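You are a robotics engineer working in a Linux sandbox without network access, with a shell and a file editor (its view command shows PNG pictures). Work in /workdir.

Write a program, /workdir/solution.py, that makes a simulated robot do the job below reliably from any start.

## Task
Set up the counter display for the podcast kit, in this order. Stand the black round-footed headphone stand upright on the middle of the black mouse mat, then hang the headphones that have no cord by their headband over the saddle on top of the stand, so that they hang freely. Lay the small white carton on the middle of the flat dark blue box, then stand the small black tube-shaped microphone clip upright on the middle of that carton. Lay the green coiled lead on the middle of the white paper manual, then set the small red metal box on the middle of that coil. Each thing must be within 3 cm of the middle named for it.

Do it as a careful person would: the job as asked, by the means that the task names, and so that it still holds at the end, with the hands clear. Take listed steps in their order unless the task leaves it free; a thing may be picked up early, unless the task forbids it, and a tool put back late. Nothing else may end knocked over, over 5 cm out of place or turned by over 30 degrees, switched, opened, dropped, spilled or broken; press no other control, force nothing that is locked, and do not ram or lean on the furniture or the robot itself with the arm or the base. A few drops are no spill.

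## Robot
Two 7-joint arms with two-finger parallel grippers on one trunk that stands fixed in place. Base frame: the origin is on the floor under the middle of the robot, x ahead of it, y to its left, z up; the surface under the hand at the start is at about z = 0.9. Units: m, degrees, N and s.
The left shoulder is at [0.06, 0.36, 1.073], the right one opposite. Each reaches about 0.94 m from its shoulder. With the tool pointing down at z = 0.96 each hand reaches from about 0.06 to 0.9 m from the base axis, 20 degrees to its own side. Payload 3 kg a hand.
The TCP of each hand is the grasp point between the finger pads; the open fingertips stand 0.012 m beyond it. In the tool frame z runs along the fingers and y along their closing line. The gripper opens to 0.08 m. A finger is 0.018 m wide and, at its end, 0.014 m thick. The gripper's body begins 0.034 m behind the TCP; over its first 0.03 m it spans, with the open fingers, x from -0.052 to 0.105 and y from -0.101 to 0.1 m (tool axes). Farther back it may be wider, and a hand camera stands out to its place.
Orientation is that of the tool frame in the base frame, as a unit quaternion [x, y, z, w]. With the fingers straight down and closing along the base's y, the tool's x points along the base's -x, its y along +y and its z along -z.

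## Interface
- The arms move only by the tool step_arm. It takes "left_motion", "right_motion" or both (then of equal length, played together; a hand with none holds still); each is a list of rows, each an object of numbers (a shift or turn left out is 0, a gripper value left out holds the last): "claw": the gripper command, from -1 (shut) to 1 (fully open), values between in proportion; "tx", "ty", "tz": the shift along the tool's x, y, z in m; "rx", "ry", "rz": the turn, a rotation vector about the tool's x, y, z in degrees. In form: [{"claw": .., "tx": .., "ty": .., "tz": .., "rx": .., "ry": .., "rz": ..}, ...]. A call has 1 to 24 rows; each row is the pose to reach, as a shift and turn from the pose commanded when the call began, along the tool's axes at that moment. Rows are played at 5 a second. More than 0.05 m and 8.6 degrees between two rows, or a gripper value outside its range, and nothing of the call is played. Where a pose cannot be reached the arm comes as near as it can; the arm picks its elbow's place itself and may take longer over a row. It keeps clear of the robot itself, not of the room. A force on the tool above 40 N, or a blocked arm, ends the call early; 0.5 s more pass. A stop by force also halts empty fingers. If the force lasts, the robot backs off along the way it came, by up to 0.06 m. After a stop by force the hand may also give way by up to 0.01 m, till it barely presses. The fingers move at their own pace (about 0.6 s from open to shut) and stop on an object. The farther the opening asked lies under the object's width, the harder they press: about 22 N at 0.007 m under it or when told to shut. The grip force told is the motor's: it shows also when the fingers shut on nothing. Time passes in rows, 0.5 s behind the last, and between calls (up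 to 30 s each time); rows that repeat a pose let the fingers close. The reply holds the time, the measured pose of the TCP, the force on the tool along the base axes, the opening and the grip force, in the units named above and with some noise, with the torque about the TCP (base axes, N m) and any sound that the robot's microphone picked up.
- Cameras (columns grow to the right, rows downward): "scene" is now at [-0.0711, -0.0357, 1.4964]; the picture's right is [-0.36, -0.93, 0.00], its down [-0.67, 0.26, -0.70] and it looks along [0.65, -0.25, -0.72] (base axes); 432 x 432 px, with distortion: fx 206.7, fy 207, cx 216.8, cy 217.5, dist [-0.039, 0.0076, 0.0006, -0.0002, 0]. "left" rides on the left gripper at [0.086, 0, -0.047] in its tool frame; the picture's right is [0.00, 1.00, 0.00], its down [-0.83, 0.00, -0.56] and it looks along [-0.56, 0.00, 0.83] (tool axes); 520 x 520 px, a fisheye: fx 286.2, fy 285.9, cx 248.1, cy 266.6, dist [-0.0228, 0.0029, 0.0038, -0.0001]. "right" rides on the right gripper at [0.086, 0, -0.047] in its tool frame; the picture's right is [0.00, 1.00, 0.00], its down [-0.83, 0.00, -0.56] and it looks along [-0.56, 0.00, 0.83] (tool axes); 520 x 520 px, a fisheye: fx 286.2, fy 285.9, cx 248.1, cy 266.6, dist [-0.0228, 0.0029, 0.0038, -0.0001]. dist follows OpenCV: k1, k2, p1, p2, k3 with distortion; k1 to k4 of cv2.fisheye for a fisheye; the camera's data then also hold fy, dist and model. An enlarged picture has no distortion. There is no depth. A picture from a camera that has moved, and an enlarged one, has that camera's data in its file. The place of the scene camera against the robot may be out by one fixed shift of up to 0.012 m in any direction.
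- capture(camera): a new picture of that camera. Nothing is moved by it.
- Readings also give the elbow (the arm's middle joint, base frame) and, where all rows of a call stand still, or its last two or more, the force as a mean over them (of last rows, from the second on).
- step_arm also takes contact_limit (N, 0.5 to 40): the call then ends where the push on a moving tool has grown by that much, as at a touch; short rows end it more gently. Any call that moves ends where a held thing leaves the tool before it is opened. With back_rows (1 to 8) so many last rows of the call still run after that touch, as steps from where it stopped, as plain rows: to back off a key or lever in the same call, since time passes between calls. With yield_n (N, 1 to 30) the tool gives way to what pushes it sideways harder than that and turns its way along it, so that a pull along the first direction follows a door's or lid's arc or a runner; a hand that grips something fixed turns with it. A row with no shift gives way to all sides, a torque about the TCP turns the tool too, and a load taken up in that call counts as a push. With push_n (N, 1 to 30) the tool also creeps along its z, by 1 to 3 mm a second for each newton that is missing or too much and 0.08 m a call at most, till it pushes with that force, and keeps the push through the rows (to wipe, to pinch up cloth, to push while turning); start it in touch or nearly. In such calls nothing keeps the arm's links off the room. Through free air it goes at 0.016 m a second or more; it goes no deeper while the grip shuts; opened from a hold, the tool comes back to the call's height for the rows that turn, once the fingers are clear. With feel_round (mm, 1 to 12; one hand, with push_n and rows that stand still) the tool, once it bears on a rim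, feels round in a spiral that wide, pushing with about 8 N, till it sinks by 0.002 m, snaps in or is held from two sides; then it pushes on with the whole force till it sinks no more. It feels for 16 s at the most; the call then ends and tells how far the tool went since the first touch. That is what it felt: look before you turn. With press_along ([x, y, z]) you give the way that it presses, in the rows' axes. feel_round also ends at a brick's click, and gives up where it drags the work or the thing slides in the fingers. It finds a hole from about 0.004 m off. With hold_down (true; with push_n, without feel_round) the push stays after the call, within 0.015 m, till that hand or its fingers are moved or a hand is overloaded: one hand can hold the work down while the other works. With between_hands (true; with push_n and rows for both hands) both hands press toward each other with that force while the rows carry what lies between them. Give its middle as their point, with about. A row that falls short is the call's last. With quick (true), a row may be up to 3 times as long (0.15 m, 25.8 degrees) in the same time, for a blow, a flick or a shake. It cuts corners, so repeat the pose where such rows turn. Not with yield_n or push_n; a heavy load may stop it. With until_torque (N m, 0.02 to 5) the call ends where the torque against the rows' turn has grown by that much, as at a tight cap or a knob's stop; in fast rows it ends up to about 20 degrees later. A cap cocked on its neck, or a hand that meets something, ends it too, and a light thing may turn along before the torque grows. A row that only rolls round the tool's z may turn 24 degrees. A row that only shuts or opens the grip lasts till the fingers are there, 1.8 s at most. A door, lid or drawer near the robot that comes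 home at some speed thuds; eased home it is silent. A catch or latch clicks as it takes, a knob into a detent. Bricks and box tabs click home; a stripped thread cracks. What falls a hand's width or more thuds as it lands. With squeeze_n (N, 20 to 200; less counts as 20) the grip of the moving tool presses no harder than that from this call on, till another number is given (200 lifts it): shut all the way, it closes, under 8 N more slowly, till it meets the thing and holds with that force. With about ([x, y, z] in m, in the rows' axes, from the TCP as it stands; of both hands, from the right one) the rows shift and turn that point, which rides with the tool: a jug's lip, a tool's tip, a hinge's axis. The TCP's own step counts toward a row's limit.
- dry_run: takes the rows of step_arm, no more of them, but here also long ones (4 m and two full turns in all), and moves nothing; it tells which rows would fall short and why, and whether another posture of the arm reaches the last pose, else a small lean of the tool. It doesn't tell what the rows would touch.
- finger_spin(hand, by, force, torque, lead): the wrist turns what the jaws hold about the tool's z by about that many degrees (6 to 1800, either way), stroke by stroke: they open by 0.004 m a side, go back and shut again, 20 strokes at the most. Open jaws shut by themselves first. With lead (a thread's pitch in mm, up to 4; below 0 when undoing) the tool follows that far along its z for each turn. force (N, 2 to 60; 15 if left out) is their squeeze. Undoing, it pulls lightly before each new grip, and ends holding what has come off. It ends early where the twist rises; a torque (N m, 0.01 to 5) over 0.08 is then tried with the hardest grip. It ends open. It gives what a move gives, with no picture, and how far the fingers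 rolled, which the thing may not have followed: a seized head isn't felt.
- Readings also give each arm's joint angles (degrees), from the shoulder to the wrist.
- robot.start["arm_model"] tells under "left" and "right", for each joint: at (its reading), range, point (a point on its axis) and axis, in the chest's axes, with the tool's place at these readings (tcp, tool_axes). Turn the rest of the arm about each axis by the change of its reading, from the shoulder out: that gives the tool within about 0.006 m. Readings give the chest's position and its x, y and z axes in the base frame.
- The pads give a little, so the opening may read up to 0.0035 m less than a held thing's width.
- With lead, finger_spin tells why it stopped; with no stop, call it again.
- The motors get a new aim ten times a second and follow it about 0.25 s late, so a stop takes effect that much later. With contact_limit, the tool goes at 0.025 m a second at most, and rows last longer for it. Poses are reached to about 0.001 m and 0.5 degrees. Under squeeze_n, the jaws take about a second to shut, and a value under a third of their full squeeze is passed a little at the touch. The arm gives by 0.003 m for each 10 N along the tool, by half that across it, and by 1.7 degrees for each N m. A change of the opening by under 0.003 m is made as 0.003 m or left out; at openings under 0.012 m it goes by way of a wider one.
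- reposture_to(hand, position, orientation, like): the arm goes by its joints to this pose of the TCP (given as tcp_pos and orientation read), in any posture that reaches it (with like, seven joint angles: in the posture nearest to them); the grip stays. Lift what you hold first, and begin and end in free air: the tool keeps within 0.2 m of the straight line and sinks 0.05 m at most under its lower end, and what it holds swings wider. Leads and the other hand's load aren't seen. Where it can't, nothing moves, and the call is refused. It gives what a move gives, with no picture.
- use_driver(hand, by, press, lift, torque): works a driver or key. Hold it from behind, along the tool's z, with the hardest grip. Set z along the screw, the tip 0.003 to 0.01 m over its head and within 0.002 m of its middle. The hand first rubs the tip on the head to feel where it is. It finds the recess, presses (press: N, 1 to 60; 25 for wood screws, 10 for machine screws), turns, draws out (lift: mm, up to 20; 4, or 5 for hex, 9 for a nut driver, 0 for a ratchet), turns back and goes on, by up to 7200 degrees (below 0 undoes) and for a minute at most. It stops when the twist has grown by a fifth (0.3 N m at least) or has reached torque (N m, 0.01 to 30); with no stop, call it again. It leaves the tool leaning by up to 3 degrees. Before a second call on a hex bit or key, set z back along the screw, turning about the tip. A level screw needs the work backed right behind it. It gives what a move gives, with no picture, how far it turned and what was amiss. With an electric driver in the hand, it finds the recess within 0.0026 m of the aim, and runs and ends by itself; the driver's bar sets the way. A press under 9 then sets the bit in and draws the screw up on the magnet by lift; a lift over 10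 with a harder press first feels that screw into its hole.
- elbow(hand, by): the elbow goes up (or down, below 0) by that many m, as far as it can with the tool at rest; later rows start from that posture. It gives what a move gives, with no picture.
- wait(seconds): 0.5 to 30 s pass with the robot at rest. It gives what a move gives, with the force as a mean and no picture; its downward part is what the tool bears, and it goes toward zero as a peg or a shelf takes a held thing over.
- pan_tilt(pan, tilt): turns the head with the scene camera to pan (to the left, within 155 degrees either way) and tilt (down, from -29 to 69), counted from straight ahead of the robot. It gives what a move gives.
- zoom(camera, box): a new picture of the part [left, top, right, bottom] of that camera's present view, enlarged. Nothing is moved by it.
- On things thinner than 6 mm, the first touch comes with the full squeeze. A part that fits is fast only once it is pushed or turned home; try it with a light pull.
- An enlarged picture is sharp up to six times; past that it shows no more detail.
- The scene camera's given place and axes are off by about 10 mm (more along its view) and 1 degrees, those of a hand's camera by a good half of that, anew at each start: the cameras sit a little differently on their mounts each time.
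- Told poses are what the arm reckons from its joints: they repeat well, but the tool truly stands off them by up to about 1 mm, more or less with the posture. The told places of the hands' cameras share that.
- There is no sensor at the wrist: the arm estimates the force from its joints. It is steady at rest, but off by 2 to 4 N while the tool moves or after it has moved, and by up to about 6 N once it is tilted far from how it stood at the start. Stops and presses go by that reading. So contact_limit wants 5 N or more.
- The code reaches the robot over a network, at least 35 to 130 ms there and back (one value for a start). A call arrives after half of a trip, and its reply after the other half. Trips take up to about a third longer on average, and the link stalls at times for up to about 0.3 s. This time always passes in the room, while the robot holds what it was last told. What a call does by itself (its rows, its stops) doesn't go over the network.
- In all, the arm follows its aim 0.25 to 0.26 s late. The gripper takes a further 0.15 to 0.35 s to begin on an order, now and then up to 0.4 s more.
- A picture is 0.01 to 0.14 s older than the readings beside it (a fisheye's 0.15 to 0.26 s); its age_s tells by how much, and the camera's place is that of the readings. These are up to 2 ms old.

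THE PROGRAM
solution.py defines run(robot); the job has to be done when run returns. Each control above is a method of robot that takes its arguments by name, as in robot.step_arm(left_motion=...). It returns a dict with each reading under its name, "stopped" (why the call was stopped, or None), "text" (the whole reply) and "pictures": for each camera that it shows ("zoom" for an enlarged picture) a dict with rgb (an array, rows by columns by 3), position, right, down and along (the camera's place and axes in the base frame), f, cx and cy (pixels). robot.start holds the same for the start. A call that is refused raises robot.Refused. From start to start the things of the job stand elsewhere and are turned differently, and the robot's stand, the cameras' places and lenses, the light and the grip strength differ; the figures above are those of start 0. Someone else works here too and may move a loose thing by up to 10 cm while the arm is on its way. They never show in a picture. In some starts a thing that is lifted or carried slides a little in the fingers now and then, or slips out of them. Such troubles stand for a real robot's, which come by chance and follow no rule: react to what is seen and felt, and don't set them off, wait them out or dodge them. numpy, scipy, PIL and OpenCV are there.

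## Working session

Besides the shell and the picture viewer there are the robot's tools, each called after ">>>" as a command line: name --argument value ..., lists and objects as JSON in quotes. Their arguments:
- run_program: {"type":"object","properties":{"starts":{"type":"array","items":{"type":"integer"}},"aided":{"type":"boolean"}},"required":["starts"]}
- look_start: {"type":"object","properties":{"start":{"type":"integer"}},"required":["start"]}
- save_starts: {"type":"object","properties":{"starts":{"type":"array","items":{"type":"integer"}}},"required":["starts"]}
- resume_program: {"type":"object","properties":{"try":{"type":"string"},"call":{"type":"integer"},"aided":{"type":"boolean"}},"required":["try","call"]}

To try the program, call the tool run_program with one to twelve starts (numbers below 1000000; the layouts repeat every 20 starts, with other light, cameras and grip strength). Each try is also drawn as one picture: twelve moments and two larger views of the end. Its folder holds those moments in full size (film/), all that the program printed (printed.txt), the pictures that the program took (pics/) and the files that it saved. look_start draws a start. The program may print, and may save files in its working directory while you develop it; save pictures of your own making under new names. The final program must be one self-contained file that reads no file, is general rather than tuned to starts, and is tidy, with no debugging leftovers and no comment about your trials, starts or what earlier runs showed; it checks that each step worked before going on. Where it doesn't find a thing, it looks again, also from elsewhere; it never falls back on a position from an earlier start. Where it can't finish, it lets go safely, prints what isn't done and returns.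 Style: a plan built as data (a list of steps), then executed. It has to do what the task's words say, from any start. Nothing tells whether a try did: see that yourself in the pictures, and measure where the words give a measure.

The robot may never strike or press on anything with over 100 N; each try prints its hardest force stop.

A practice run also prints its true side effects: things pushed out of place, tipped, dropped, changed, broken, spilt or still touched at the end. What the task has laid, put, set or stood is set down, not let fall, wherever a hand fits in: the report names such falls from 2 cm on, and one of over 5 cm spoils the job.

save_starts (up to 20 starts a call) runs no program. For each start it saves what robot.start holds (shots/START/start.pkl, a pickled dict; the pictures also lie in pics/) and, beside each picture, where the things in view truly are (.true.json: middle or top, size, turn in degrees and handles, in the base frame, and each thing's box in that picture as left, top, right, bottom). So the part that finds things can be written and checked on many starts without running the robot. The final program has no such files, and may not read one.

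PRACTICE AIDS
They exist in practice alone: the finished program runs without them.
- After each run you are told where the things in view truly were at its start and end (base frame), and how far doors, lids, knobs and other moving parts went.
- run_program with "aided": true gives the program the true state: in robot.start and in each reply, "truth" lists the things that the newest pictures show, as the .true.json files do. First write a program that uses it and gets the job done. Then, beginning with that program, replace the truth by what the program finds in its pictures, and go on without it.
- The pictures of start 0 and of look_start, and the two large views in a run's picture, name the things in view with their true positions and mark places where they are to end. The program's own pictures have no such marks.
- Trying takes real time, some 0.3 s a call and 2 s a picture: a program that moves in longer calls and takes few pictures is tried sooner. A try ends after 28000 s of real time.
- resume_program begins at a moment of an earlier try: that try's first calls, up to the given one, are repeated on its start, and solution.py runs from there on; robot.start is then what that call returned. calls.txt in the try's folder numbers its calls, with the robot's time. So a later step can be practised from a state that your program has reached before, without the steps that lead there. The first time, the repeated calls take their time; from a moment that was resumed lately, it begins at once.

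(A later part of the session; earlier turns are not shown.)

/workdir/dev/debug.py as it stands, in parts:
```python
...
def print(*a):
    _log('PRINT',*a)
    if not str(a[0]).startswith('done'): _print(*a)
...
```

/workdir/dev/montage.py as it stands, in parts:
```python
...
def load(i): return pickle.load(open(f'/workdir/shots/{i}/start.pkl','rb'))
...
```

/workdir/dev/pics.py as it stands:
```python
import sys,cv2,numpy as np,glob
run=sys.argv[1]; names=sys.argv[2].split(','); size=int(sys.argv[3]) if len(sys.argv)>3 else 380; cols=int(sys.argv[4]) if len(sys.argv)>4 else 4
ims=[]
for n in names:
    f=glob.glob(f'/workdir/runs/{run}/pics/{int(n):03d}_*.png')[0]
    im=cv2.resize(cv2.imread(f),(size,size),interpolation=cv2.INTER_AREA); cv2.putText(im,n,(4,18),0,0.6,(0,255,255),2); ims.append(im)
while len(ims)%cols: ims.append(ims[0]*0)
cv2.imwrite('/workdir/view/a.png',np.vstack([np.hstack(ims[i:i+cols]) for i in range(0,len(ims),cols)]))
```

```bash
cd /workdir/dev; cat parts/p5_planner.py
```

```text
# ------------------------------------------------------------------------------------------------
# Planning
# ------------------------------------------------------------------------------------------------

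HOVER = 0.055  # from the grip back to where the hand takes its close look
ABOVE = 0.07  # from there up to where the arm arrives and leaves
CLEAR = 0.022  # the height from which a thing is lowered onto its place
FAR = 0.05  # gaps wider than this are all alike
RECLINE = 18  # degrees by which a thing that rolls over is carried leaning toward the wall
EASY = 3.0  # a transfer that costs more is weighed against one in two stages
PARKS = {
    "left": [shift(0.38, y, 1.42) @ turn("z", -40) @ POINTING_DOWN for y in (0.32, 0.25, 0.18)],
    "right": [shift(0.38, -0.5, 1.42) @ turn("z", 40) @ POINTING_DOWN],
}


@dataclass(frozen=True)
class Step:
    """One thing onto the middle of another.

    height: of the thing's underside over its base's; turns: the turns against the base in which
    it may rest; entry: the level offset, in the base's axes, from which it has to come in;
    crosswise: the cost of resting across the base; aside: how far from the very middle, either
    way along the base's y axis, it finds a level seat.
    """
    words: str
    thing: str
    base: str
    height: float
    turns: tuple = tuple(range(0, 360, 30))
    entry: tuple = (0, 0, 0)
    crosswise: float = 0.0
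    aside: float = 0.0


@dataclass
class Goal:
    """Where a thing is to rest, and the level offset from which it has to come in."""
    pose: np.ndarray
    entry: np.ndarray = field(default_factory=lambda: np.zeros(3))
    cost: float = 0.0


@dataclass
class Hold:
    """A hand on a thing: the grip, the tool's pose and the arm's posture."""
    hand: str
    grip: Grip
    tool: np.ndarray
    posture: np.ndarray
    cost: float = 0.0


@dataclass
class Transfer:
    hold: Hold
    goal: Goal
    route: list
    cost: float


def crowding(gaps, comfortable=0.04):
    """A cost for narrow gaps; infinite for a touch."""
    return np.where(gaps < 0.003, np.inf, 4 * ramp(gaps, comfortable, 0) ** 2 + 2 * ramp(gaps, 0.009, 0.003))


def way_to(tools):
    """For tool poses at a grip: that pose, the one of the close look, and the one above it."""
    hovering = backed(tools, HOVER)
    return np.stack([tools, hovering, raised(hovering, ABOVE)], -3)


def sampled(route, step=0.03, turn_step=15):
    """Poses along a route at short intervals, without its first one."""
    poses = []
    for start, end in zip(route, route[1:]):
        distance, angle = gap(start, end)
        count = int(np.ceil(max(distance / step, angle / turn_step, 1e-6)))
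        poses += [between(start, end, (i + 1) / count) for i in range(count)]
    return np.array(poses)


def reclined(kind, poses, degrees):
    """Upright poses of a thing, leant about its axle to the side that is away from the counter's edge."""
    axle = shift(0, 0, kind.axle)
    return np.array([pose @ axle @ turn("x", -degrees * np.clip(4 * pose[0, 1], -1, 1)) @ inverse(axle)
                     for pose in poses])


class Surroundings:
    """All that one arm has to keep clear of."""

    def __init__(self, world, other_arm, ignored=()):
        self.other_arm = other_arm
        self.obstacles = [(solid, world.corner, trust) for solid, trust in ROOM] + [(TRUNK, np.eye(4), 1)]
        self.obstacles += [(thing.kind.solid, thing.pose, 1 if thing.kind.height > FLAT else 3)
                           for thing in world.others(None) if thing not in ignored]

    def ball_gaps(self, centres):
        """The gap from each ball of an arm to the nearest obstacle."""
        radii = np.broadcast_to(ALL_RADII[:centres.shape[-2]], centres.shape[:-1]).ravel()
        points, gaps = centres.reshape(-1, 3), np.full(radii.shape, FAR)
        for solid, pose, trust in self.obstacles:
            distances = solid.distance(carry(inverse(pose), points), 0.06 + FAR)
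            gaps = np.minimum(gaps, (distances - radii) * trust)
        near = length(points - self.other_arm.mean(0)) < 0.55
        between_arms = cdist(points[near], self.other_arm) - ALL_RADII
        gaps[near] = np.minimum(gaps[near], 0.6 * (between_arms.min(1) - radii[near]))
        return gaps.reshape(centres.shape[:-1])

    def arm_cost(self, arm, postures):
        """The crowding of an arm, without its hand, along sequences of postures."""
        gaps = self.ball_gaps(arm.balls(postures)[..., :len(ARM_RADII), :]).min(-2)
        costs = crowding(gaps, FAR)
        return 0.7 * costs.max(-1) + 0.15 * costs.sum(-1)

    def gaps(self, solid, poses):
        """The gap from a solid at each of these poses to the nearest obstacle."""
        flat = poses.reshape(-1, 4, 4)
        result, centres = np.full(len(flat), FAR), carry(flat, solid.centre[None])[:, 0]
        for obstacle, pose, trust in self.obstacles:
            back = inverse(pose)
            near = obstacle.distance(carry(back, centres), 0) < solid.radius + FAR / trust
            if near.any():
                gaps = solid.gaps_to(obstacle, back @ flat[near], FAR / trust)
                result[near] = np.minimum(result[near], gaps * trust)
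        return result.reshape(poses.shape[:-2])


class Planner:
    """Chooses hands, grips, postures and routes, by the world as it is known."""

    def __init__(self, world, figure):
        self.world, self.figure = world, figure
        self.random = np.random.default_rng(0)
        self.parks = dict(figure.postures)
        for hand in HANDS:
            park = self.posture_at(hand, PARKS[hand])
            self.parks[hand] = figure.postures[hand] if park is None else park

    def surroundings(self, hand, *ignored):
        other = OTHER[hand]
        return Surroundings(self.world, self.figure.arms[other].balls(self.parks[other]), ignored)

    def posture_at(self, hand, targets):
        """The best posture at one of the targets, the earlier ones preferred; None if there is none."""
        arm, targets = self.figure.arms[hand], np.array(targets)
        postures = arm.postures_for(targets)
        gaps = self.surroundings(hand).ball_gaps(arm.balls(postures))
        costs = (arm.strain(postures, targets[:, None]) + crowding(gaps, FAR).sum(-1) * 0.4
                 + 0.2 * np.arange(len(targets))[:, None])
        return postures.reshape(-1, 7)[costs.argmin()] if np.isfinite(costs.min()) else None

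    def transit(self, hand, end):
        """Postures by which the empty arm goes to the posture `end`; None if there is no way."""
        arm, start = self.figure.arms[hand], self.figure.postures[hand]
        other = OTHER[hand]
        around = Surroundings(self.world, self.figure.arms[other].balls(self.figure.postures[other]))
        allowed = np.minimum(around.ball_gaps(arm.balls(np.array([start, end]))).min(0) - 0.004, 0.012)
        best, best_cost = None, np.inf
        for shares, count in (((), 1), ((0.5,), 40), ((0.1, 0.9), 60), ((0.25, 0.75), 150)):
            if best_cost < 1.5 + 0.5 * len(shares):
                break
            stops = [np.tile(start, (count, 1))]
            stops += [self.detours(arm, start + (end - start) * share, count) for share in shares]
            stops = np.stack(stops + [np.tile(end, (count, 1))], 1)
            legs = np.diff(stops, axis=1)
            along = np.linspace(0, 1, 24 // legs.shape[1] + 2)[:, None]
            postures = (stops[:, :-1, None] + legs[:, :, None] * along).reshape(count, -1, 7)
            gaps = around.ball_gaps(arm.balls(postures))
            ends = np.minimum(gaps[:, 0], gaps[:, -1])
            squeeze = ramp(gaps.min(1), FAR, 0) ** 2 - ramp(ends, FAR, 0) ** 2
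            costs = (6 * squeeze.max(-1) + 0.5 * len(shares)
                     + 0.5 * (length(legs[..., :6]).sum(-1) - length((end - start)[:6])))
            costs[(gaps < allowed).any((1, 2))] = np.inf
            if costs.min() < best_cost:
                best, best_cost = list(stops[costs.argmin(), 1:]), costs.min()
        return best

    def detours(self, arm, posture, count):
        """Postures near this one, with the hand higher, drawn in and the elbow swung at random."""
        tool = arm.pose(posture)
        inward = unit((arm.points[0] - tool[:3, 3]) * [1, 1, 0])
        offsets = (self.random.uniform(-0.03, 0.18, (count, 1)) * inward
                   + self.random.normal(0, 0.03, (count, 3)))
        offsets[:, 2] = self.random.uniform(0, max(1.42 - tool[2, 3], 0.1), count)
        seeds = posture + self.random.normal(0, 0.35, (count, 1)) * [1, 0, -1, 0, 0, 0, 0]
        postures = arm.toward(seeds, moved(np.tile(tool, (count, 1, 1)), offsets), 4, 0.01)
        return np.clip(postures, *(arm.limits + [0.1, -0.1]).T)

    @contextlib.contextmanager
    def imagining(self, poses):
        """Has things stand at these poses for the time being."""
        real = {thing: thing.pose for thing in poses}
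        try:
            for thing, pose in poses.items():
                thing.pose = pose
            yield
        finally:
            for thing, pose in real.items():
                thing.pose = pose

    def goals(self, step, later=()):
        """The poses in which the step may end, the best first, with an eye to the later steps."""
        thing, base = self.world.things[step.thing], self.world.things[step.base]
        around, entry = self.surroundings("left", thing, base), base.pose[:3, :3] @ step.entry
        goals = []
        for yaw, aside in itertools.product(step.turns, sorted({-step.aside, step.aside})):
            pose = base.pose @ shift(0, aside, step.height) @ turn("z", yaw)
            poses = np.array([raised(pose, 0.006), moved(raised(pose, CLEAR), entry)])
            cost = (min(crowding(around.gaps(thing.kind.solid, poses).min(), 0.025), 20)
                    + step.crosswise * np.sin(np.radians(yaw)) ** 2
                    + 12 * (length(entry) - unit(thing.pose[:3, 3] - pose[:3, 3]) @ entry)
                    + 20 * max(-entry[0], 0))
            with self.imagining({thing: pose}):
                goals.append(Goal(pose, entry, cost + self.hindrance(thing, later)))
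        return sorted(goals, key=lambda goal: goal.cost)

    def hindrance(self, thing, later):
        """How much the thing, where it stands, is in the way of the later steps."""
        cost, stacked = 0.0, {}
        if later and later[0].base == thing.name:
            goal = self.goals(later[0])[0]
            cost, stacked, later = goal.cost, {self.world.things[later[0].thing]: goal.pose}, later[1:]
        with self.imagining(stacked):
            for other in (self.world.things[step.thing] for step in later):
                if length((other.pose - thing.pose)[:2, 3]) < 0.28:
                    cost += self.grips(other, enough=1)[2].min(initial=6)
        return cost

    def grips(self, thing, enough=40, pressing=False):
        """Grips on the thing where it lies, the tool's ways to them, and their costs."""
        options = []
        for grip in thing.kind.grips:
            lean = 180 - tilt(thing.pose @ grip.tool)
            if lean < 53 and pressing == (grip.opening == 0):
                options.append((grip.cost + (lean / 40) ** 2, grip))
        around, grips, ways, costs = self.surroundings("left", thing), [], [], []
        for cost, grip in sorted(options, key=lambda option: option[0]):
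            if len(costs) >= enough and cost > sorted(costs)[enough - 1] + (enough > 1):
                break
            if fits(grip, thing.kind):
                way = way_to(thing.pose @ grip.tool)
                cost += crowding(around.gaps(hand_solid(grip.opening), way).min(), 0.03)
                if np.isfinite(cost):
                    grips.append(grip), ways.append(way), costs.append(cost)
        return grips, np.array(ways), np.array(costs)

    def holds(self, thing, pressing=False):
        """The ways to take the thing where it lies, or to press on it, the best first."""
        grips, ways, costs = self.grips(thing, pressing=pressing)
        result = []
        for hand in HANDS if grips else ():
            arm = self.figure.arms[hand]
            postures = [arm.postures_for(ways[:, 0])]
            for i in (1, 2):
                postures.append(arm.toward(postures[-1], ways[:, i, None], 4))
            postures = np.stack(postures, 2)
            totals = costs[:, None] + arm.strain(postures, ways[:, None]).max(-1)
            reached = np.isfinite(totals)
            totals[reached] += self.surroundings(hand, thing).arm_cost(arm, postures[reached])
            result += [Hold(hand, grips[i], ways[i, 0], postures[i, j, 0], totals[i, j])
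                       for i, j in np.argwhere(np.isfinite(totals))
                       if totals[i, j] < totals[i].min() + 1.5]
        return sorted(result, key=lambda hold: hold.cost)

    def transfer(self, thing, base, goals, holds=None):
        """The best way to bring the thing to one of the goals on its base; None if there is none."""
        holds = self.holds(thing) if holds is None else holds
        best = None
        for cost, hold, goal in self.pairings(thing, base, holds, goals)[:10]:
            route, extra = self.route(thing, hold, goal, best.cost - cost - 0.3 if best else 12)
            if route:
                best = Transfer(hold, goal, route, cost + extra)
        return best

    def staging(self, step, then=None):
        """The best transfer to a free spot from which the step can be done, now or with things
        standing as they will `then`. Its cost is that of all stages."""
        thing, base = self.world.things[step.thing], self.world.things[step.base]
        kind, holds, goals = thing.kind, self.holds(thing), []
        seats = [turn("z", heading(thing.pose) + yaw) @ rest for rest in kind.rests
                 for yaw in kind.yaws(rest, 90)[:2 if rest is UPRIGHT else 4]
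                 if rest is kind.steady or min(tilt(rest), tilt(thing.pose)) > 45]
        for spot in self.spots(thing, base, holds, then or {}) if holds else ():
            for pose in shift(*spot) @ seats:
                spins = range(0, 360, max(kind.symmetry, 30 if tilt(pose) < 45 else 180))
                alike = [Goal(pose @ turn("z", spin)) for spin in spins]
                if self.pairings(thing, None, holds, alike):
                    with self.imagining({**(then or {}), thing: pose}):
                        second = self.transfer(thing, base, self.goals(step)) or self.righting(thing)
                    goals += [replace(goal, cost=second.cost) for goal in alike if second]
            if len({goal.cost for goal in goals if goal.cost < 1.5}) >= 2:
                break
        return self.transfer(thing, None, goals, holds) if goals else None

    def righting(self, thing):
        """The best transfer that stands a fallen thing upright where it lies; None if there is none."""
        if tilt(thing.pose) < 45 or thing.kind.axle:
            return None
        spot = shift(*thing.middle()[:2], COUNTER_TOP)
        return self.transfer(thing, None, [Goal(spot @ turn("z", yaw), cost=2 * EASY)
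                                           for yaw in range(0, 360, 30)])

    def spots(self, thing, base, holds, then, count=5):
        """Free spots on the counter that lie well between the thing and its base."""
        xs, ys = (np.arange(low, high, 0.025) for low, high in self.world.bounds(0.11))
        spots = np.stack(np.meshgrid(xs, ys, [COUNTER_TOP]), -1).reshape(-1, 3)
        costs = length(spots - thing.pose[:3, 3]) + length(spots - base.pose[:3, 3]) / 2
        needed = length(carry(thing.kind.steady, thing.kind.solid.corners)[:, :2]).max()
        for other in self.world.others(thing):
            for pose in (other.pose, then.get(other, other.pose)):
                room = cdist(spots[:, :2], carry(pose, other.kind.solid.skin)[:, :2]).min(1)
                room[other.kind.solid.distance(carry(inverse(pose), spots)) < 0.02] = 0
                costs += np.where(room < needed + 0.015, np.inf,
                                  ramp(room, needed + 0.04 + 0.8 * other.kind.height, needed))
        shoulders = {hand: arm.points[0, :2] for hand, arm in self.figure.arms.items()}
        stretch = {hand: 3 * ramp(length(spots[:, :2] - shoulder), 0.68, 0.85)
                   + ramp(length(spots[:, :2] - shoulder), 0.4, 0.25) for hand, shoulder in shoulders.items()}
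        nearer = min(HANDS, key=lambda hand: length(base.pose[:2, 3] - shoulders[hand]))
        costs += stretch[holds[0].hand] + stretch[nearer]
        for _ in range(count):
            if np.isfinite(costs.min()):
                spot = spots[costs.argmin()]
                costs[length(spots - spot) < 0.08] = np.inf
                yield spot

    def early_move(self, steps):
        """A later step's thing that the steps before it would hem in, and a transfer that frees it."""
        then = {}
        for i, step in enumerate(steps):
            thing = self.world.things[step.thing]
            with self.imagining(then):
                holds = self.holds(thing) if i else []
                goal = self.goals(step, steps[i + 1:])[0]
            cost_then = holds[0].cost if holds else np.inf
            if i and cost_then > EASY:
                holds = self.holds(thing)
                transfer = self.staging(step, then) if holds and holds[0].cost < cost_then - 2 else None
                if transfer:
                    return thing, transfer
            then[thing] = goal.pose
        return None

    def removal(self, thing, base):
        """The best transfer that takes a thing, lying as it does, to a free spot elsewhere."""
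        holds = self.holds(thing)
        goals = [Goal(shift(*spot) @ turn("z", yaw) @ thing.kind.grounded(thing.pose), cost=rank)
                 for rank, spot in enumerate(self.spots(thing, base, holds, {}) if holds else ())
                 for yaw in range(0, 360, 45) if length(spot[:2] - thing.middle()[:2]) > 0.05]
        return self.transfer(thing, None, goals, holds)

    def slide(self, thing):
        """The best way to drag a thing, by its top, to where it can be taken; None if there is none."""
        around, holds, goals = self.surroundings("left", thing), self.holds(thing, pressing=True), []
        for distance, yaw in itertools.product((0.03, 0.06, 0.09), range(0, 360, 30)) if holds else ():
            path = sampled([thing.pose] * 2 + [moved(thing.pose, distance * turn("z", yaw)[:3, 0])], 0.01)
            gaps = around.gaps(thing.kind.solid, raised(path, 0.001))
            if gaps.min() > min(gaps[0] - 0.001, 0.005) and path[-1, 0, 3] > self.world.front + 0.1:
                with self.imagining({thing: path[-1]}):
                    holds_there = self.holds(thing)
                goals += [Goal(path[-1], cost=hold.cost + 15 * distance) for hold in holds_there[:1]]
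        return next((Transfer(hold, goal, [], cost)
                     for cost, hold, goal in self.pairings(thing, None, holds, goals)), None)

    def pairings(self, thing, base, holds, goals):
        """Pairs of holds and goals that an arm can join, each with its cost first, the best first."""
        by_hand = [[hold for hold in holds if hold.hand == hand] for hand in HANDS]
        return sorted((option for holds in by_hand if holds and goals
                       for option in self.arm_pairings(thing, base, holds, goals)),
                      key=lambda option: option[0])

    def arm_pairings(self, thing, base, holds, goals):
        hand = holds[0].hand
        arm, around = self.figure.arms[hand], self.surroundings(hand, thing, base)
        starts = np.array([hold.tool for hold in holds])[:, None]
        places = np.array([goal.pose for goal in goals]) @ (inverse(thing.pose) @ starts)
        wrists = places[..., :3, 3] - 0.207 * places[..., :3, 2]
        stretch = length(wrists - arm.points[0])
        costs = (np.array([hold.cost for hold in holds])[:, None] + [goal.cost for goal in goals]
                 + 0.8 * gap(starts, places)[1] / 180)
        guesses = np.where((stretch < 0.81) & (places[..., 2, 2] < 0.1),
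                           costs + 1.5 * ramp(stretch, 0.74, 0.81), np.inf)
        order = np.argsort(guesses, axis=None)[:min(np.isfinite(guesses).sum(), 500)]
        which, where = np.unravel_index(order, costs.shape)
        if not len(order):
            return []
        starts, places, costs = starts[which, 0], places[which, where], costs[which, where]
        postures = np.array([holds[i].posture for i in which])
        for share in np.linspace(0, 1, 9)[1:]:
            postures = arm.toward(postures, between(starts, places, share), 1 if share < 1 else 3, 1e-3)
        ways = way_to(places)
        postures = arm.toward(np.repeat(postures[:, None], 3, 1), ways, 3)
        costs = costs + arm.strain(postures, ways).max(-1)
        reached = np.flatnonzero(np.isfinite(costs))
        costs[reached] += around.arm_cost(arm, postures[reached])
        result = []
        for k in np.argsort(costs)[:min(np.isfinite(costs).sum(), 120)]:
            if len(result) >= 10 and costs[k] > sorted(option[0] for option in result)[9]:
                break
            hold = holds[which[k]]
            solid = hand_solid(hold.grip.opening)
            cost = costs[k] + crowding(around.gaps(solid, ways[k]).min(), 0.03)
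            meets_base = base and solid.gaps_to(
                base.kind.solid, inverse(base.pose) @ raised(ways[k], 0.008), 0.01).min() < 0
            if np.isfinite(cost) and not meets_base:
                result.append((cost, hold, goals[where[k]]))
        return result

    def hazard(self, thing, path):
        """A cost for carrying a thing needlessly near the counter's edge or over other things."""
        cost = 20 * max(min(self.world.front + 0.15, path[0, 0], path[-1, 0]) - path[:, 0].min(), 0)
        for other in self.world.others(thing):
            below = carry(inverse(other.pose), path) * [1, 1, 0]
            over = other.kind.solid.distance(below, 0) < 0.025
            if not over[-1]:
                cost += 4 * length(np.diff(path[:, :2], axis=0)) @ over[1:]
        return cost

    def route(self, thing, hold, goal, bound):
        """The lowest clear route of the tool from the hold to the goal's entry, and its cost,
        if there is one that costs less than the bound."""
        arm, around = self.figure.arms[hold.hand], self.surroundings(hold.hand, thing)
        in_hand = inverse(hold.tool) @ thing.pose
        over = raised(goal.pose, CLEAR) @ inverse(in_hand)
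        entry = moved(over, goal.entry)
        way = (entry - hold.tool)[:3, 3] * [1, 1, 0]
        sideways = unit(np.cross(way, [0, 0, 1]))
        rolls = thing.kind.axle and max(tilt(thing.pose), tilt(goal.pose)) < 10
        options = sorted((7 * height + 4 * abs(side) + extra, height, side, share, recline)
                         for height in (0.03, 0.05, 0.075, 0.1, 0.13, 0.17, 0.21, 0.27)
                         for side in (0, -0.07, 0.07, -0.14, 0.14, -0.21, 0.21)
                         for share in ((0.5, 0.25) if side == 0 else (0.5,))
                         for recline, extra in (((RECLINE, 0), (0, 1.5)) if rolls else ((0, 0),)))

        def narrowness(tools):
            cost = crowding(around.gaps(thing.kind.solid, tools @ in_hand).min(), 0.03)
            if np.isfinite(cost):
                cost += 0.5 * crowding(around.gaps(hand_solid(hold.grip.width), tools).min())
            return cost

        best, least = None, narrowness(entry[None])
        for cost, height, side, share, recline in options:
            if cost + least > bound - (0.2 if best else 0):
                break
            lifted = raised(hold.tool, height)
            end = raised(entry, max(lifted[2, 3] - entry[2, 3], 0))
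            middle = moved(between(lifted, end, share), side * sideways)
            middle[2, 3] = lifted[2, 3] if share == 0.5 else end[2, 3]
            start, stops = [], [lifted, middle, end, entry]
            if recline:
                upright = np.array([raised(hold.tool, 0.005), lifted, middle]) @ in_hand
                *start, stops[0], stops[1] = reclined(thing.kind, upright, recline) @ inverse(in_hand)
            tools = sampled(stops[:1] + stops)
            cost += self.hazard(thing, thing.kind.middle(tools @ in_hand))
            if cost + narrowness(tools[2::4]) > bound:
                continue
            cost += narrowness(tools)
            if cost < bound:
                postures = [hold.posture]
                for tool in tools:
                    postures.append(arm.toward(postures[-1], tool, 2))
                postures = np.array(postures[1:])
                cost += 0.5 * (arm.strain(postures, tools).max() + around.arm_cost(arm, postures))
            if cost < bound:
                best, bound = start + stops, cost
        return best, bound


def fits(grip, kind):
    """Whether the open hand comes down to this grip without touching the thing."""
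    if grip.fits is None:
        tools = np.array([backed(grip.tool, distance) for distance in (0, 0.012, 0.025)])
        grip.fits = hand_solid(grip.opening).gaps_to(kind.solid, tools, 0.01).min() > 0.0025
    return grip.fits


def shun(grip, kind):
    """Makes a grip that has failed, and those much like it, dearer."""
    for other in kind.grips:
        distance, angle = gap(other.tool, grip.tool)
        if distance < 0.003 and angle < 20:
            other.cost += 0.7
```

```bash
cd /workdir/dev; cat t_plan.py; cat debug.py; cat replay.py; grep -n "transfer\|hold" ../runs/038_start1025/log.txt | head -40
```

```text
from common import *
S=build.module('p8')
from sol import *
CORNER={0:(.272,-1.072),1:(.272,-.972),2:(.222,-1.022),3:(.322,-.972),4:(.172,-.972),5:(.222,-1.022),6:(.272,-.972),7:(.222,-1.022),8:(.322,-.972),9:(.222,-1.022),10:(.322,-1.072),11:(.272,-.972),12:(.272,-.972),13:(.222,-.972),14:(.272,-1.072),15:(.272,-.972),16:(.272,-.972),17:(.322,-1.022),18:(.272,-.972),19:(.272,-1.172)}
MIX=[1.37,1.56,1.42,1.48,1.49,1.35,1.39,1.35,1.36,1.47,1.57,1.42,1.47,1.53,1.55,1.53,1.37,1.56,1.4,1.4]
def world_of(i):
    W=World(*CORNER[i%20]); t=truth(i)
    for n in NAMES: W.things[n].pose=true_pose(S,t,n)
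    for th in W.things.values(): th.lost=False
    W.things['mixer'].pose=shift(W.front+.355,W.right+MIX[i%20],.9)
    return W

def desc(T): return '%s %.1f/%.1f l%d h%d'%(T.hold.hand[0],T.hold.cost,T.cost,180-tilt(T.hold.tool),100*(T.route[-4][2,3]-T.hold.tool[2,3])+.5)+('R' if len(T.route)>4 else '')
def simulate(W,F):
    P=Planner(W,F); line=''; ok=True
    for k,st in enumerate(PLAN):
        th,ba=W.things[st.thing],W.things[st.base]; t0=time.time(); line+=' | '+st.thing[:4]
        for _ in range(2):
            e=P.early_move(PLAN[k:]) if k<3 else None
            if not e: break
            line+=' EARLY %s %s'%(e[0].name,desc(e[1])); e[0].pose=e[1].goal.pose
        t1=time.time()
        goals=P.goals(st,PLAN[k+1:]); T=P.transfer(th,ba,goals); c=T.cost-goals[0].cost if T else np.inf
        if c>EASY:
            R=P.staging(st)
            if R and R.cost+(1 if tilt(R.goal.pose)<45 else 3)<c:
                line+=' RELAY(%.1f) %s'%(c,desc(R)); th.pose=R.goal.pose
                goals=P.goals(st,PLAN[k+1:]); T=P.transfer(th,ba,goals)
        if T is None: line+=' NONE!!'; th.pose=goals[0].pose; ok=False
        else: line+=' '+desc(T); th.pose=T.goal.pose
        line+=' %.0f+%.0fs'%(t1-t0,time.time()-t1)
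    return ok,line
if __name__=='__main__':
  for i in [int(a) for a in sys.argv[1:]] or range(20):
    print(i,simulate(world_of(i),Figure(load(i)))[1],flush=True)


# ---------------- development logging ----------------
import pickle, time
_NAMES={'blue box':'adapter box','red box':'direct box','coil':'coiled lead','manual':'manual','carton':'microphone carton','headphones':'spare headphones','mat':'mouse mat','stand':'headphone stand','clip':'microphone clip'}
_D={'truth':{}, 'clock':0,'frames':[],'worker':None,'n':0,'calls':[]}
_print=print
def _log(*a):
    with open('log.txt','a') as f: _print('[%5.1f #%d]'%(_D['clock'],_D['n']),*a,file=f)
def print(*a):
    _log('PRINT',*a)
    if not str(a[0]).startswith('done'): _print(*a)
def _err(t,pose=None):
    pose=t.pose if pose is None else pose
    e=_D['truth'].get(_NAMES.get(t.name))
    if pose is None: return 'none'
    s='at %s y%d t%d'%(np.round(t.kind.middle(pose),3),heading(pose),tilt(pose))
    if e is None: return s
    d=(t.kind.middle(pose)-np.array(e['centre']))*1000
    a=(heading(pose)-e['yaw']+t.kind.symmetry/2)%t.kind.symmetry-t.kind.symmetry/2
    return s+' ERR %d %d %d a%d (tilt %s)'%(*np.round(d),round(a),e.get('tilt'))
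def _wrap(cls,name,after=None,before=None):
    f=getattr(cls,name)
    def g(self,*a,**k):
        t=time.process_time(); b=before(self,*a,**k) if before else None
        r=f(self,*a,**k)
        if after: after(self,r,b,time.process_time()-t,*a,**k)
        return r
    setattr(cls,name,g)
def _state():
    w=_D['worker']; F=w.figure; W=w.eyes.world
    return dict(tools=dict(F.tools),postures=dict(F.postures),widths=dict(F.widths),mounts={k:v.copy() for k,v in w.eyes.mounts.items()},
        corner=(W.front,W.right) if W else None,things={n:(t.pose,t.seat,t.held_by,t.lost) for n,t in W.things.items()} if W else {},truth=dict(_D['truth']),clock=_D['clock'],n=_D['n'])
def _call(self,r,b,dt,control,**k):
    _D['clock']=r.get('clock',_D['clock']); _D['n']+=1
    if control=='capture':
        if 'truth' in r: _D['truth']={t['name']:t for t in r['truth']}
        c=k['camera']; _D['frames'].append(dict(_state(),camera=c,picture=r['pictures'][c])); _log('capture',c,'frame',len(_D['frames'])-1)
        return
    h=k.get('hand') or ('left' if 'left_motion' in k else 'right')
    _D['calls'].append((control,k,{a:v for a,v in r.items() if a not in('pictures','truth')}))
    ex=''
    if control=='reposture_to': ex=' dq %.0f'%np.abs(np.array(k['like'])-r[h+'_joint angles']).max()
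    if control=='step_arm': ex=' rows %d%s'%(len(k[h+'_motion']),' guard' if 'contact_limit' in k else '')
    snd=[l for l in r['text'].split('\n') if 'sound' in l.lower() or 'thud' in l.lower()]
    _log(control,h[0]+ex,np.round(r[h+'_tcp_pos'],3),'w',r[h+'_width'],'g',r[h+'_grip_force'],'F',r[h+'_ft_force'],r['stopped'] or '',*snd)
_wrap(Body,'call',_call)
def _follow(self,r,b,dt,t,views,demanded):
    q=self.vision.quality(t,t.pose,views,0.003); d=gap(b,t.pose)
    if len(views)==1 or t.lost or q[0]<0.85 or d[0]>0.004:
        _log('  follow',t.name,'LOST' if t.lost else '','q %.2f n %d'%q,'moved %.0f mm %.0f'%(d[0]*1000,d[1]),_err(t))
_wrap(Eyes,'follow',_follow,lambda self,t,*a,**k:t.pose)
_wrap(Eyes,'locate',lambda self,r,b,dt,t,views:_log('  LOCATE',t.name,'LOST' if t.lost else '','q %.2f v %d'%(r,len(views)),_err(t),'%.1fs'%dt))
_wrap(Eyes,'follow_held',lambda self,r,b,dt,t,views:_log('  held',t.name,'q %.2f n %d'%self.vision.quality(t,t.pose,views),'moved %.0f mm %.0f'%(gap(b,t.pose)[0]*1000,gap(b,t.pose)[1]),_err(t)),lambda self,t,*a,**k:t.pose)
_wrap(Eyes,'seek',lambda self,r,b,dt,t,views,reach:_log('  seek',t.name,reach,'q %.2f n %d'%(r.quality,r.tested),_err(t,r.pose) if r.pose is not None else '','%.1fs'%dt))
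def _all(self,r,b,dt,views,jaws):
    _log('corner',self.world.front,self.world.right,'%.1fs'%dt,{k:np.r_[v[:3]*1000,np.degrees(v[3:])].round(1).tolist() for k,v in self.mounts.items()})
    for t in self.world.things.values(): _log('  ',t.name,'LOST' if t.lost else 'q %.2f n %d '%self.vision.quality(t,t.pose,views)+_err(t))
_wrap(Eyes,'find_all',_all)
_wrap(Worker,'choose',lambda self,r,b,dt,steps:_log('CHOOSE',r[0].name,'->',r[1].name if r[1] else 'counter',r[2].hold.hand,'cost %.1f/%.1f lean %d h %d'%(r[2].hold.cost,r[2].cost,180-tilt(r[2].hold.tool),100*(r[2].route[-4][2,3]-r[2].hold.tool[2,3])+.5 if r[2].route else -1),'%.1fs'%dt))
_wrap(Worker,'review',lambda self,r,b,dt:(_log('REVIEWED',' '.join('%.0f'%(1000*self.offset(s)) for s in PLAN),'%.1fs'%dt),_dump()))
_wrap(Worker,'survey',before=lambda self:_D.update(worker=self))
_wrap(Worker,'lower',lambda self,r,b,dt,t,pose,*a:_log('  lowered',r,'dz %.1f'%((t.pose[2,3]-pose[2,3])*1000)))
def _dump():
    pickle.dump(dict(frames=_D['frames'],calls=_D['calls'],start=_D['start']),open('rec.pkl','wb'))
_run=run
def run(robot):
    _D['start']=dict(robot.start)
    if 'truth' in robot.start: _D['truth']={t['name']:t for t in robot.start['truth']}
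    try: _run(robot)
    finally: _dump()
_DROP={}
_carry=Worker.carry
def _carry2(self,thing,route,**k):
    if thing.name in _DROP and len(route)>2:
        share=_DROP.pop(thing.name); hand=thing.held_by
        tools=sampled(route); n=min(int(share*len(tools)),len(tools)-1)
        _carry(self,thing,[route[0]]+list(tools[:n+1]))
        with self.holding(thing):
            _log('PRACTICE DROP',thing.name)
            self.body.set_jaws(hand,min(self.figure.widths[hand]+0.02,0.08)); self.body.follow(hand,[raised(self.figure.tools[hand],0.02)]); self.body.set_jaws(hand,0)
    return _carry(self,thing,route,**k)
Worker.carry=_carry2
_RESUME=None; _ONLY=None
_run2=run
class _Proxy:
    def __init__(s,r,start): s._r=r; s.start=start
    def __getattr__(s,n): return getattr(s._r,n)
def run(robot):
    if _RESUME:
        R=pickle.load(open('/workdir/runs/%s/rec.pkl'%_RESUME[0],'rb')); f=R['frames'][_RESUME[1]]
        robot=_Proxy(robot,{**R['start'],**robot.start})
        def survey(w):
            _D['worker']=w; w.figure.read(w.body.call('wait',seconds=0.5))
            for c,m in f['mounts'].items(): w.eyes.mounts[c][:]=m
            w.world=w.eyes.world=World(*f['corner']); w.eyes.vision=Vision(w.world); w.planner=Planner(w.world,w.figure)
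            for n,(p,s,h,l) in f['things'].items():
                t=w.world.things[n]; t.pose,t.seat,t.held_by,t.lost=p,s,h,l; t.fell=l
            w.review()
        Worker.survey=survey
    if _ONLY:
        PLAN[:]=[s for s in PLAN if s.thing in _ONLY]
    _run2(robot)
_DRAG=[]
_choose=Worker.choose
def _choose2(self,steps):
    if steps[0].thing in _DRAG:
        _DRAG.remove(steps[0].thing); t=self.world.things[steps[0].thing]
        s=self.planner.slide(t)
        if s:
            _log('PRACTICE DRAG',t.name,s.hold.hand,np.round((s.goal.pose-t.pose)[:3,3],3),'lean %d'%(180-tilt(s.hold.tool)))
            return t,None,s
    return _choose(self,steps)
Worker.choose=_choose2
from common import *
S=build.module('p8')
from sol import *
class FakeRobot:
    class Refused(Exception): pass
    def __init__(s,start): s.start=start
def rec(run): return pickle.load(open('/workdir/runs/%s/rec.pkl'%run,'rb'))
def restore(R,i,w=None):
    f=R['frames'][i]
    w=w or Worker(FakeRobot(R['start'])); F=w.figure
    F.tools.update(f['tools']); F.postures.update(f['postures']); F.widths.update(f['widths'])
    for c,m in f['mounts'].items(): w.eyes.mounts[c][:]=m
    if f['corner']:
        if w.world is None:
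            w.world=w.eyes.world=World(*f['corner']); w.eyes.vision=Vision(w.world); w.planner=Planner(w.world,F)
        for n,(p,s,h,l) in f['things'].items():
            t=w.world.things[n]; t.pose,t.seat,t.held_by,t.lost=p,s,h,l
    return w,w.eyes.view_of(f['picture'],f['camera'])
def views_of(R,ids):
    w=None; vs=[]
    for i in ids: w,v=restore(R,i,w); vs.append(v)
    return w,vs
def terr(R,i,t,pose):
    e=R['frames'][i]['truth'].get(NAMES.get(t.name))
    s='%s y%d t%d'%(np.round(t.kind.middle(pose),3),heading(pose),tilt(pose))
    return s+(' ERR %s yaw %s tilt %s'%(np.round((t.kind.middle(pose)-e['centre'])*1000),e['yaw'],e['tilt']) if e else '')
```

```bash
cd /workdir/dev; python pics.py 040_start1025 79,81,84,93,95,98,102,104,116,118,121,129,131,134,139,141; python - <<'E'
import json
for n in (79,81,84,93,95,98,102,116,121,129,134,139,161,174,178):
    d=json.load(open('/workdir/runs/040_start1025/pics/%03d_right.json'%n)); print(n,[round(x,3) for x in d['position']],[round(x,2) for x in d['along']],[round(x,2) for x in d['right']])
E
```

```text
79 [0.533, -0.128, 1.134] [0.0, 0.33, -0.94] [-1.0, -0.0, -0.0]
81 [0.535, -0.127, 1.065] [0.0, 0.33, -0.94] [-1.0, -0.0, -0.0]
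84 [0.534, -0.142, 1.013] [0.0, 0.33, -0.94] [-1.0, -0.0, -0.0]
93 [0.534, -0.13, 1.135] [-0.0, 0.33, -0.94] [-1.0, -0.0, -0.0]
95 [0.535, -0.128, 1.065] [-0.0, 0.33, -0.94] [-1.0, -0.0, -0.0]
98 [0.534, -0.142, 1.011] [-0.0, 0.33, -0.94] [-1.0, -0.0, 0.0]
102 [0.665, -0.357, 1.081] [-0.06, 0.32, -0.94] [-0.99, -0.17, 0.0]
116 [0.534, -0.122, 1.133] [-0.0, 0.33, -0.94] [-1.0, -0.01, -0.0]
121 [0.535, -0.136, 1.012] [-0.0, 0.33, -0.94] [-1.0, -0.01, -0.0]
129 [0.533, -0.122, 1.134] [-0.0, 0.33, -0.94] [-1.0, -0.01, -0.0]
134 [0.535, -0.136, 1.013] [-0.0, 0.33, -0.94] [-1.0, -0.02, -0.0]
139 [0.702, -0.522, 1.083] [-0.21, 0.25, -0.95] [-0.77, -0.64, 0.01]
161 [0.534, -0.137, 1.013] [-0.01, 0.33, -0.94] [-1.0, -0.01, 0.0]
174 [0.534, -0.136, 1.012] [-0.01, 0.33, -0.94] [-1.0, -0.02, 0.0]
178 [0.686, -0.689, 1.109] [0.0, 0.32, -0.95] [-1.0, 0.02, 0.0]
```

View /workdir/view/a.png

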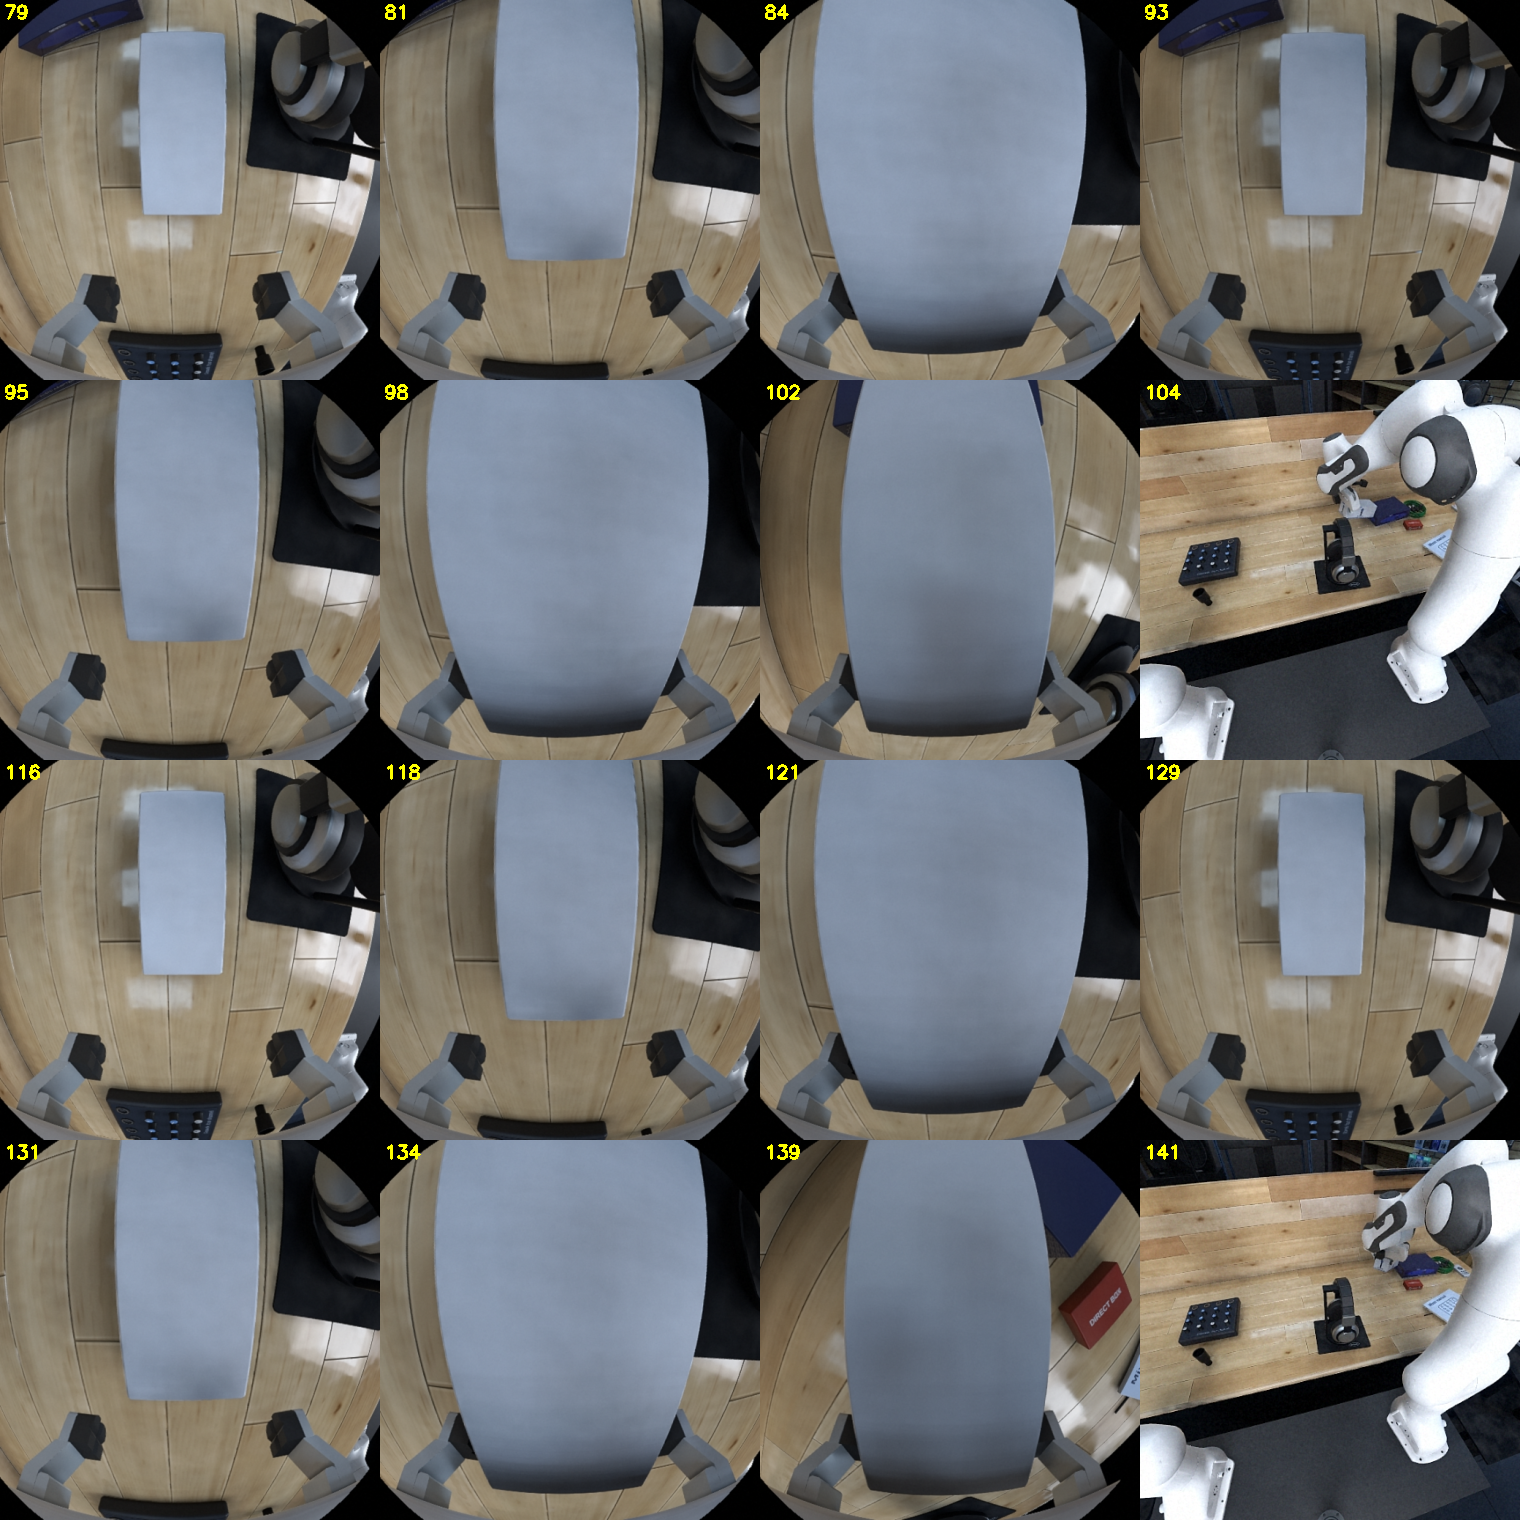

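```bash
cd /workdir/dev; sed -i "s/^def desc(T): return '%s/def desc(T): return 'y%d '%(1000*T.hold.grip.tool[1,3])+'%s/" t_plan.py; (python t_plan.py 0 1 2 3 4 5 6 7 8 9 > lg/pa.txt & python t_plan.py 10 11 12 13 14 15 16 17 18 19 > lg/pb.txt; wait); cat lg/pa.txt lg/pb.txt | awk -F'|' '{print $1 "|" $2 "|" $4}'; grep -n "CHOOSE\|PRINT\|PRACT" ../runs/038_start1025/log.txt
```

```text
21:[  9.7 #9] CHOOSE stand -> mat left cost 0.0/3.4 lean 0 h 3 4.7s
48:[ 61.4 #28] CHOOSE headphones -> stand right cost 0.2/3.6 lean 15 h 2 2.7s
78:[ 92.0 #48] CHOOSE carton -> blue box right cost 2.9/5.8 lean 15 h 8 4.0s
86:[102.6 #53] PRINT lay the carton on the blue box: carton not where it was
94:[105.2 #57] CHOOSE carton -> counter right cost 0.4/3.6 lean 14 h -1 5.0s
98:[114.9 #59] PRINT lay the carton on the blue box: carton not where it was
106:[118.2 #63] CHOOSE carton -> counter right cost 0.5/3.6 lean 14 h -1 5.1s
127:[142.2 #77] CHOOSE carton -> counter right cost 0.4/3.3 lean 14 h -1 12.9s
131:[160.6 #79] PRINT lay the carton on the blue box: carton not where it was
139:[164.0 #83] CHOOSE carton -> counter right cost 0.4/3.3 lean 14 h -1 5.9s
160:[191.5 #97] CHOOSE carton -> blue box right cost 2.1/5.1 lean 16 h 10 4.4s
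186:[222.0 #115] CHOOSE clip -> carton right cost 0.2/2.6 lean 0 h 3 2.6s
213:[255.8 #134] CHOOSE coil -> manual right cost 0.3/1.1 lean 0 h 5 1.0s
228:[273.7 #145] PRINT lay the coiled lead on the manual: coil slipped in the fingers
237:[278.3 #150] CHOOSE coil -> manual right cost 0.7/1.2 lean 0 h 5 0.5s
263:[308.1 #168] CHOOSE red box -> coil right cost 0.0/0.8 lean 0 h 3 0.3s
289:[332.2 #186] PRINT done: stand the headphone stand on the mouse mat
290:[332.2 #186] PRINT done: hang the headphones over the stand's saddle
291:[332.2 #186] PRINT done: lay the carton on the blue box
292:[332.2 #186] PRINT done: stand the microphone clip on the carton
293:[332.2 #186] PRINT done: lay the coiled lead on the manual
294:[332.2 #186] PRINT done: set the red box on the coilbash: lg/pa.txt: Not a directory
bash: lg/pb.txt: Not a directory
cat: lg/pa.txt: Not a directory
cat: lg/pb.txt: Not a directory
```

```bash
cd /workdir/dev; (python t_plan.py 0 1 2 3 4 5 6 7 8 9 > /tmp/pa.txt & python t_plan.py 10 11 12 13 14 15 16 17 18 19 > /tmp/pb.txt; wait); cat /tmp/pa.txt /tmp/pb.txt | awk -F'|' '{print $1 "|" $2 "|" $4}'; grep -l "CHOOSE carton" ../runs/*/log.txt | wc -l;  grep -H "CHOOSE carton" ../runs/*/log.txt | awk '{split($0,a,"cost "); split(a[2],b,"/"); if (b[1]>2.4) print}' | cut -c9-
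```

```text
0  | stan y4 r 0.0/1.0 l0 h3 2+0s | cart y0 r 0.0/0.7 l0 h3 1+1s 
1  | stan y4 l 0.0/0.3 l0 h3 2+0s | cart y0 l 0.0/1.3 l0 h3 1+0s 
2  | stan y4 l 0.0/0.4 l0 h3 3+0s | cart y0 r 0.0/3.7 l0 h3 4+2s 
3  | stan y4 l 0.0/1.1 l0 h3 5+0s | cart y15 l 1.1/7.0 l14 h3 5+2s 
4  | stan y4 l 0.0/0.6 l0 h3 1+0s | cart y0 l 0.0/0.9 l0 h3 1+0s 
5  | stan y4 l 0.0/3.4 l0 h3 4+1s | cart y62 r 2.8/5.7 l14 h8 2+2s 
6  | stan y4 l 0.0/0.6 l0 h3 3+0s | cart y0 r 0.0/2.3 l0 h7 2+1s 
7  | stan y4 r 0.0/0.6 l0 h3 2+0s | cart y0 r 0.0/2.3 l0 h3 2+1s 
8  | stan y4 l 0.0/1.0 l0 h3 2+0s | cart y0 r 0.0/1.5 l0 h5 1+1s 
9  | stan y4 l 0.0/0.5 l0 h3 1+0s | cart y0 r 0.3/1.1 l0 h3 1+0s 
10  | stan y4 l 0.0/1.1 l0 h3 2+0s | cart y0 l 0.2/1.5 l14 h3 1+0s 
11  | stan y4 l 0.0/0.9 l0 h7 2+0s | cart RELAY(4.3) y0 l 0.0/2.2 l0 h13 y0 r 0.2/1.7 l14 h3 1+3s 
12  | stan y4 l 0.0/0.9 l0 h3 1+0s | cart y-15 r 1.3/2.2 l14 h5 1+0s 
13  | stan y4 l 0.0/0.7 l0 h3 1+0s | cart y0 l 0.0/1.0 l0 h3 2+1s 
14  | stan y4 l 0.0/0.5 l0 h3 1+0s | cart RELAY(4.3) y0 l 0.1/3.2 l0 h10 y0 r 0.0/1.4 l0 h10 1+2s 
15  | stan y4 l 0.0/0.7 l0 h3 1+0s | cart y-15 r 1.1/1.7 l14 h3 1+1s 
16  | stan y4 l 0.0/0.9 l0 h3 1+0s | cart y0 r 0.0/1.3 l0 h5 1+1s 
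17  | stan EARLY carton y-15 l 0.9/2.8 l0 h7 y4 l 0.0/0.5 l0 h3 12+0s | cart y0 l 0.1/0.8 l14 h3 0+0s 
18  | stan y4 r 0.0/0.7 l0 h3 1+0s | cart y0 r 0.6/1.7 l14 h7 1+0s 
19  | stan y4 r 0.0/0.5 l0 h3 1+0s | cart y0 r 0.0/0.9 l0 h7 1+0s 
79
014_start5/log.txt:[ 97.2 #43] CHOOSE carton -> blue box right cost 2.9/5.6 lean 16 h 8 6.9s
020_start32/log.txt:[178.4 #107] CHOOSE carton -> counter left cost 5.7/10.5 lean 16 h 10 13.4s
020_start32/log.txt:[211.7 #122] CHOOSE carton -> counter left cost 5.0/9.3 lean 16 h 10 16.9s
022_start45/log.txt:[102.2 #48] CHOOSE carton -> blue box right cost 3.0/6.0 lean 16 h 8 6.1s
022_start45/log.txt:[128.6 #63] CHOOSE carton -> blue box right cost 3.3/6.4 lean 16 h 7 5.2s
024_start56/log.txt:[122.8 #59] CHOOSE carton -> blue box right cost 2.6/5.9 lean 15 h 13 7.9s
025_start30/log.txt:[255.6 #42] CHOOSE carton -> counter right cost 3.2/4.8 lean 29 h 3 1.5s
026_start65/log.txt:[121.2 #63] CHOOSE carton -> blue box right cost 2.9/5.9 lean 14 h 7 3.8s
027_start62/log.txt:[206.4 #23] CHOOSE carton -> counter right cost 3.1/4.9 lean 14 h 3 5.9s
027_start62/log.txt:[231.5 #38] CHOOSE carton -> counter right cost 3.2/5.3 lean 14 h 3 8.6s
028_start62/log.txt:[210.0 #23] CHOOSE carton -> blue box left cost 3.1/7.5 lean 29 h 3 8.3s
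029_start71/log.txt:[ 79.8 #47] CHOOSE carton -> blue box left cost 2.7/4.0 lean 14 h 3 3.5s
029_start72/log.txt:[ 92.4 #57] CHOOSE carton -> blue box left cost 3.1/4.5 lean 30 h 7 14.1s
029_start77/log.txt:[ 81.3 #47] CHOOSE carton -> blue box left cost 4.6/5.8 lean 30 h 7 6.1s
029_start78/log.txt:[ 96.6 #56] CHOOSE carton -> blue box right cost 3.2/4.4 lean 15 h 8 5.2s
038_start1025/log.txt:[ 92.0 #48] CHOOSE carton -> blue box right cost 2.9/5.8 lean 15 h 8 4.0s
```

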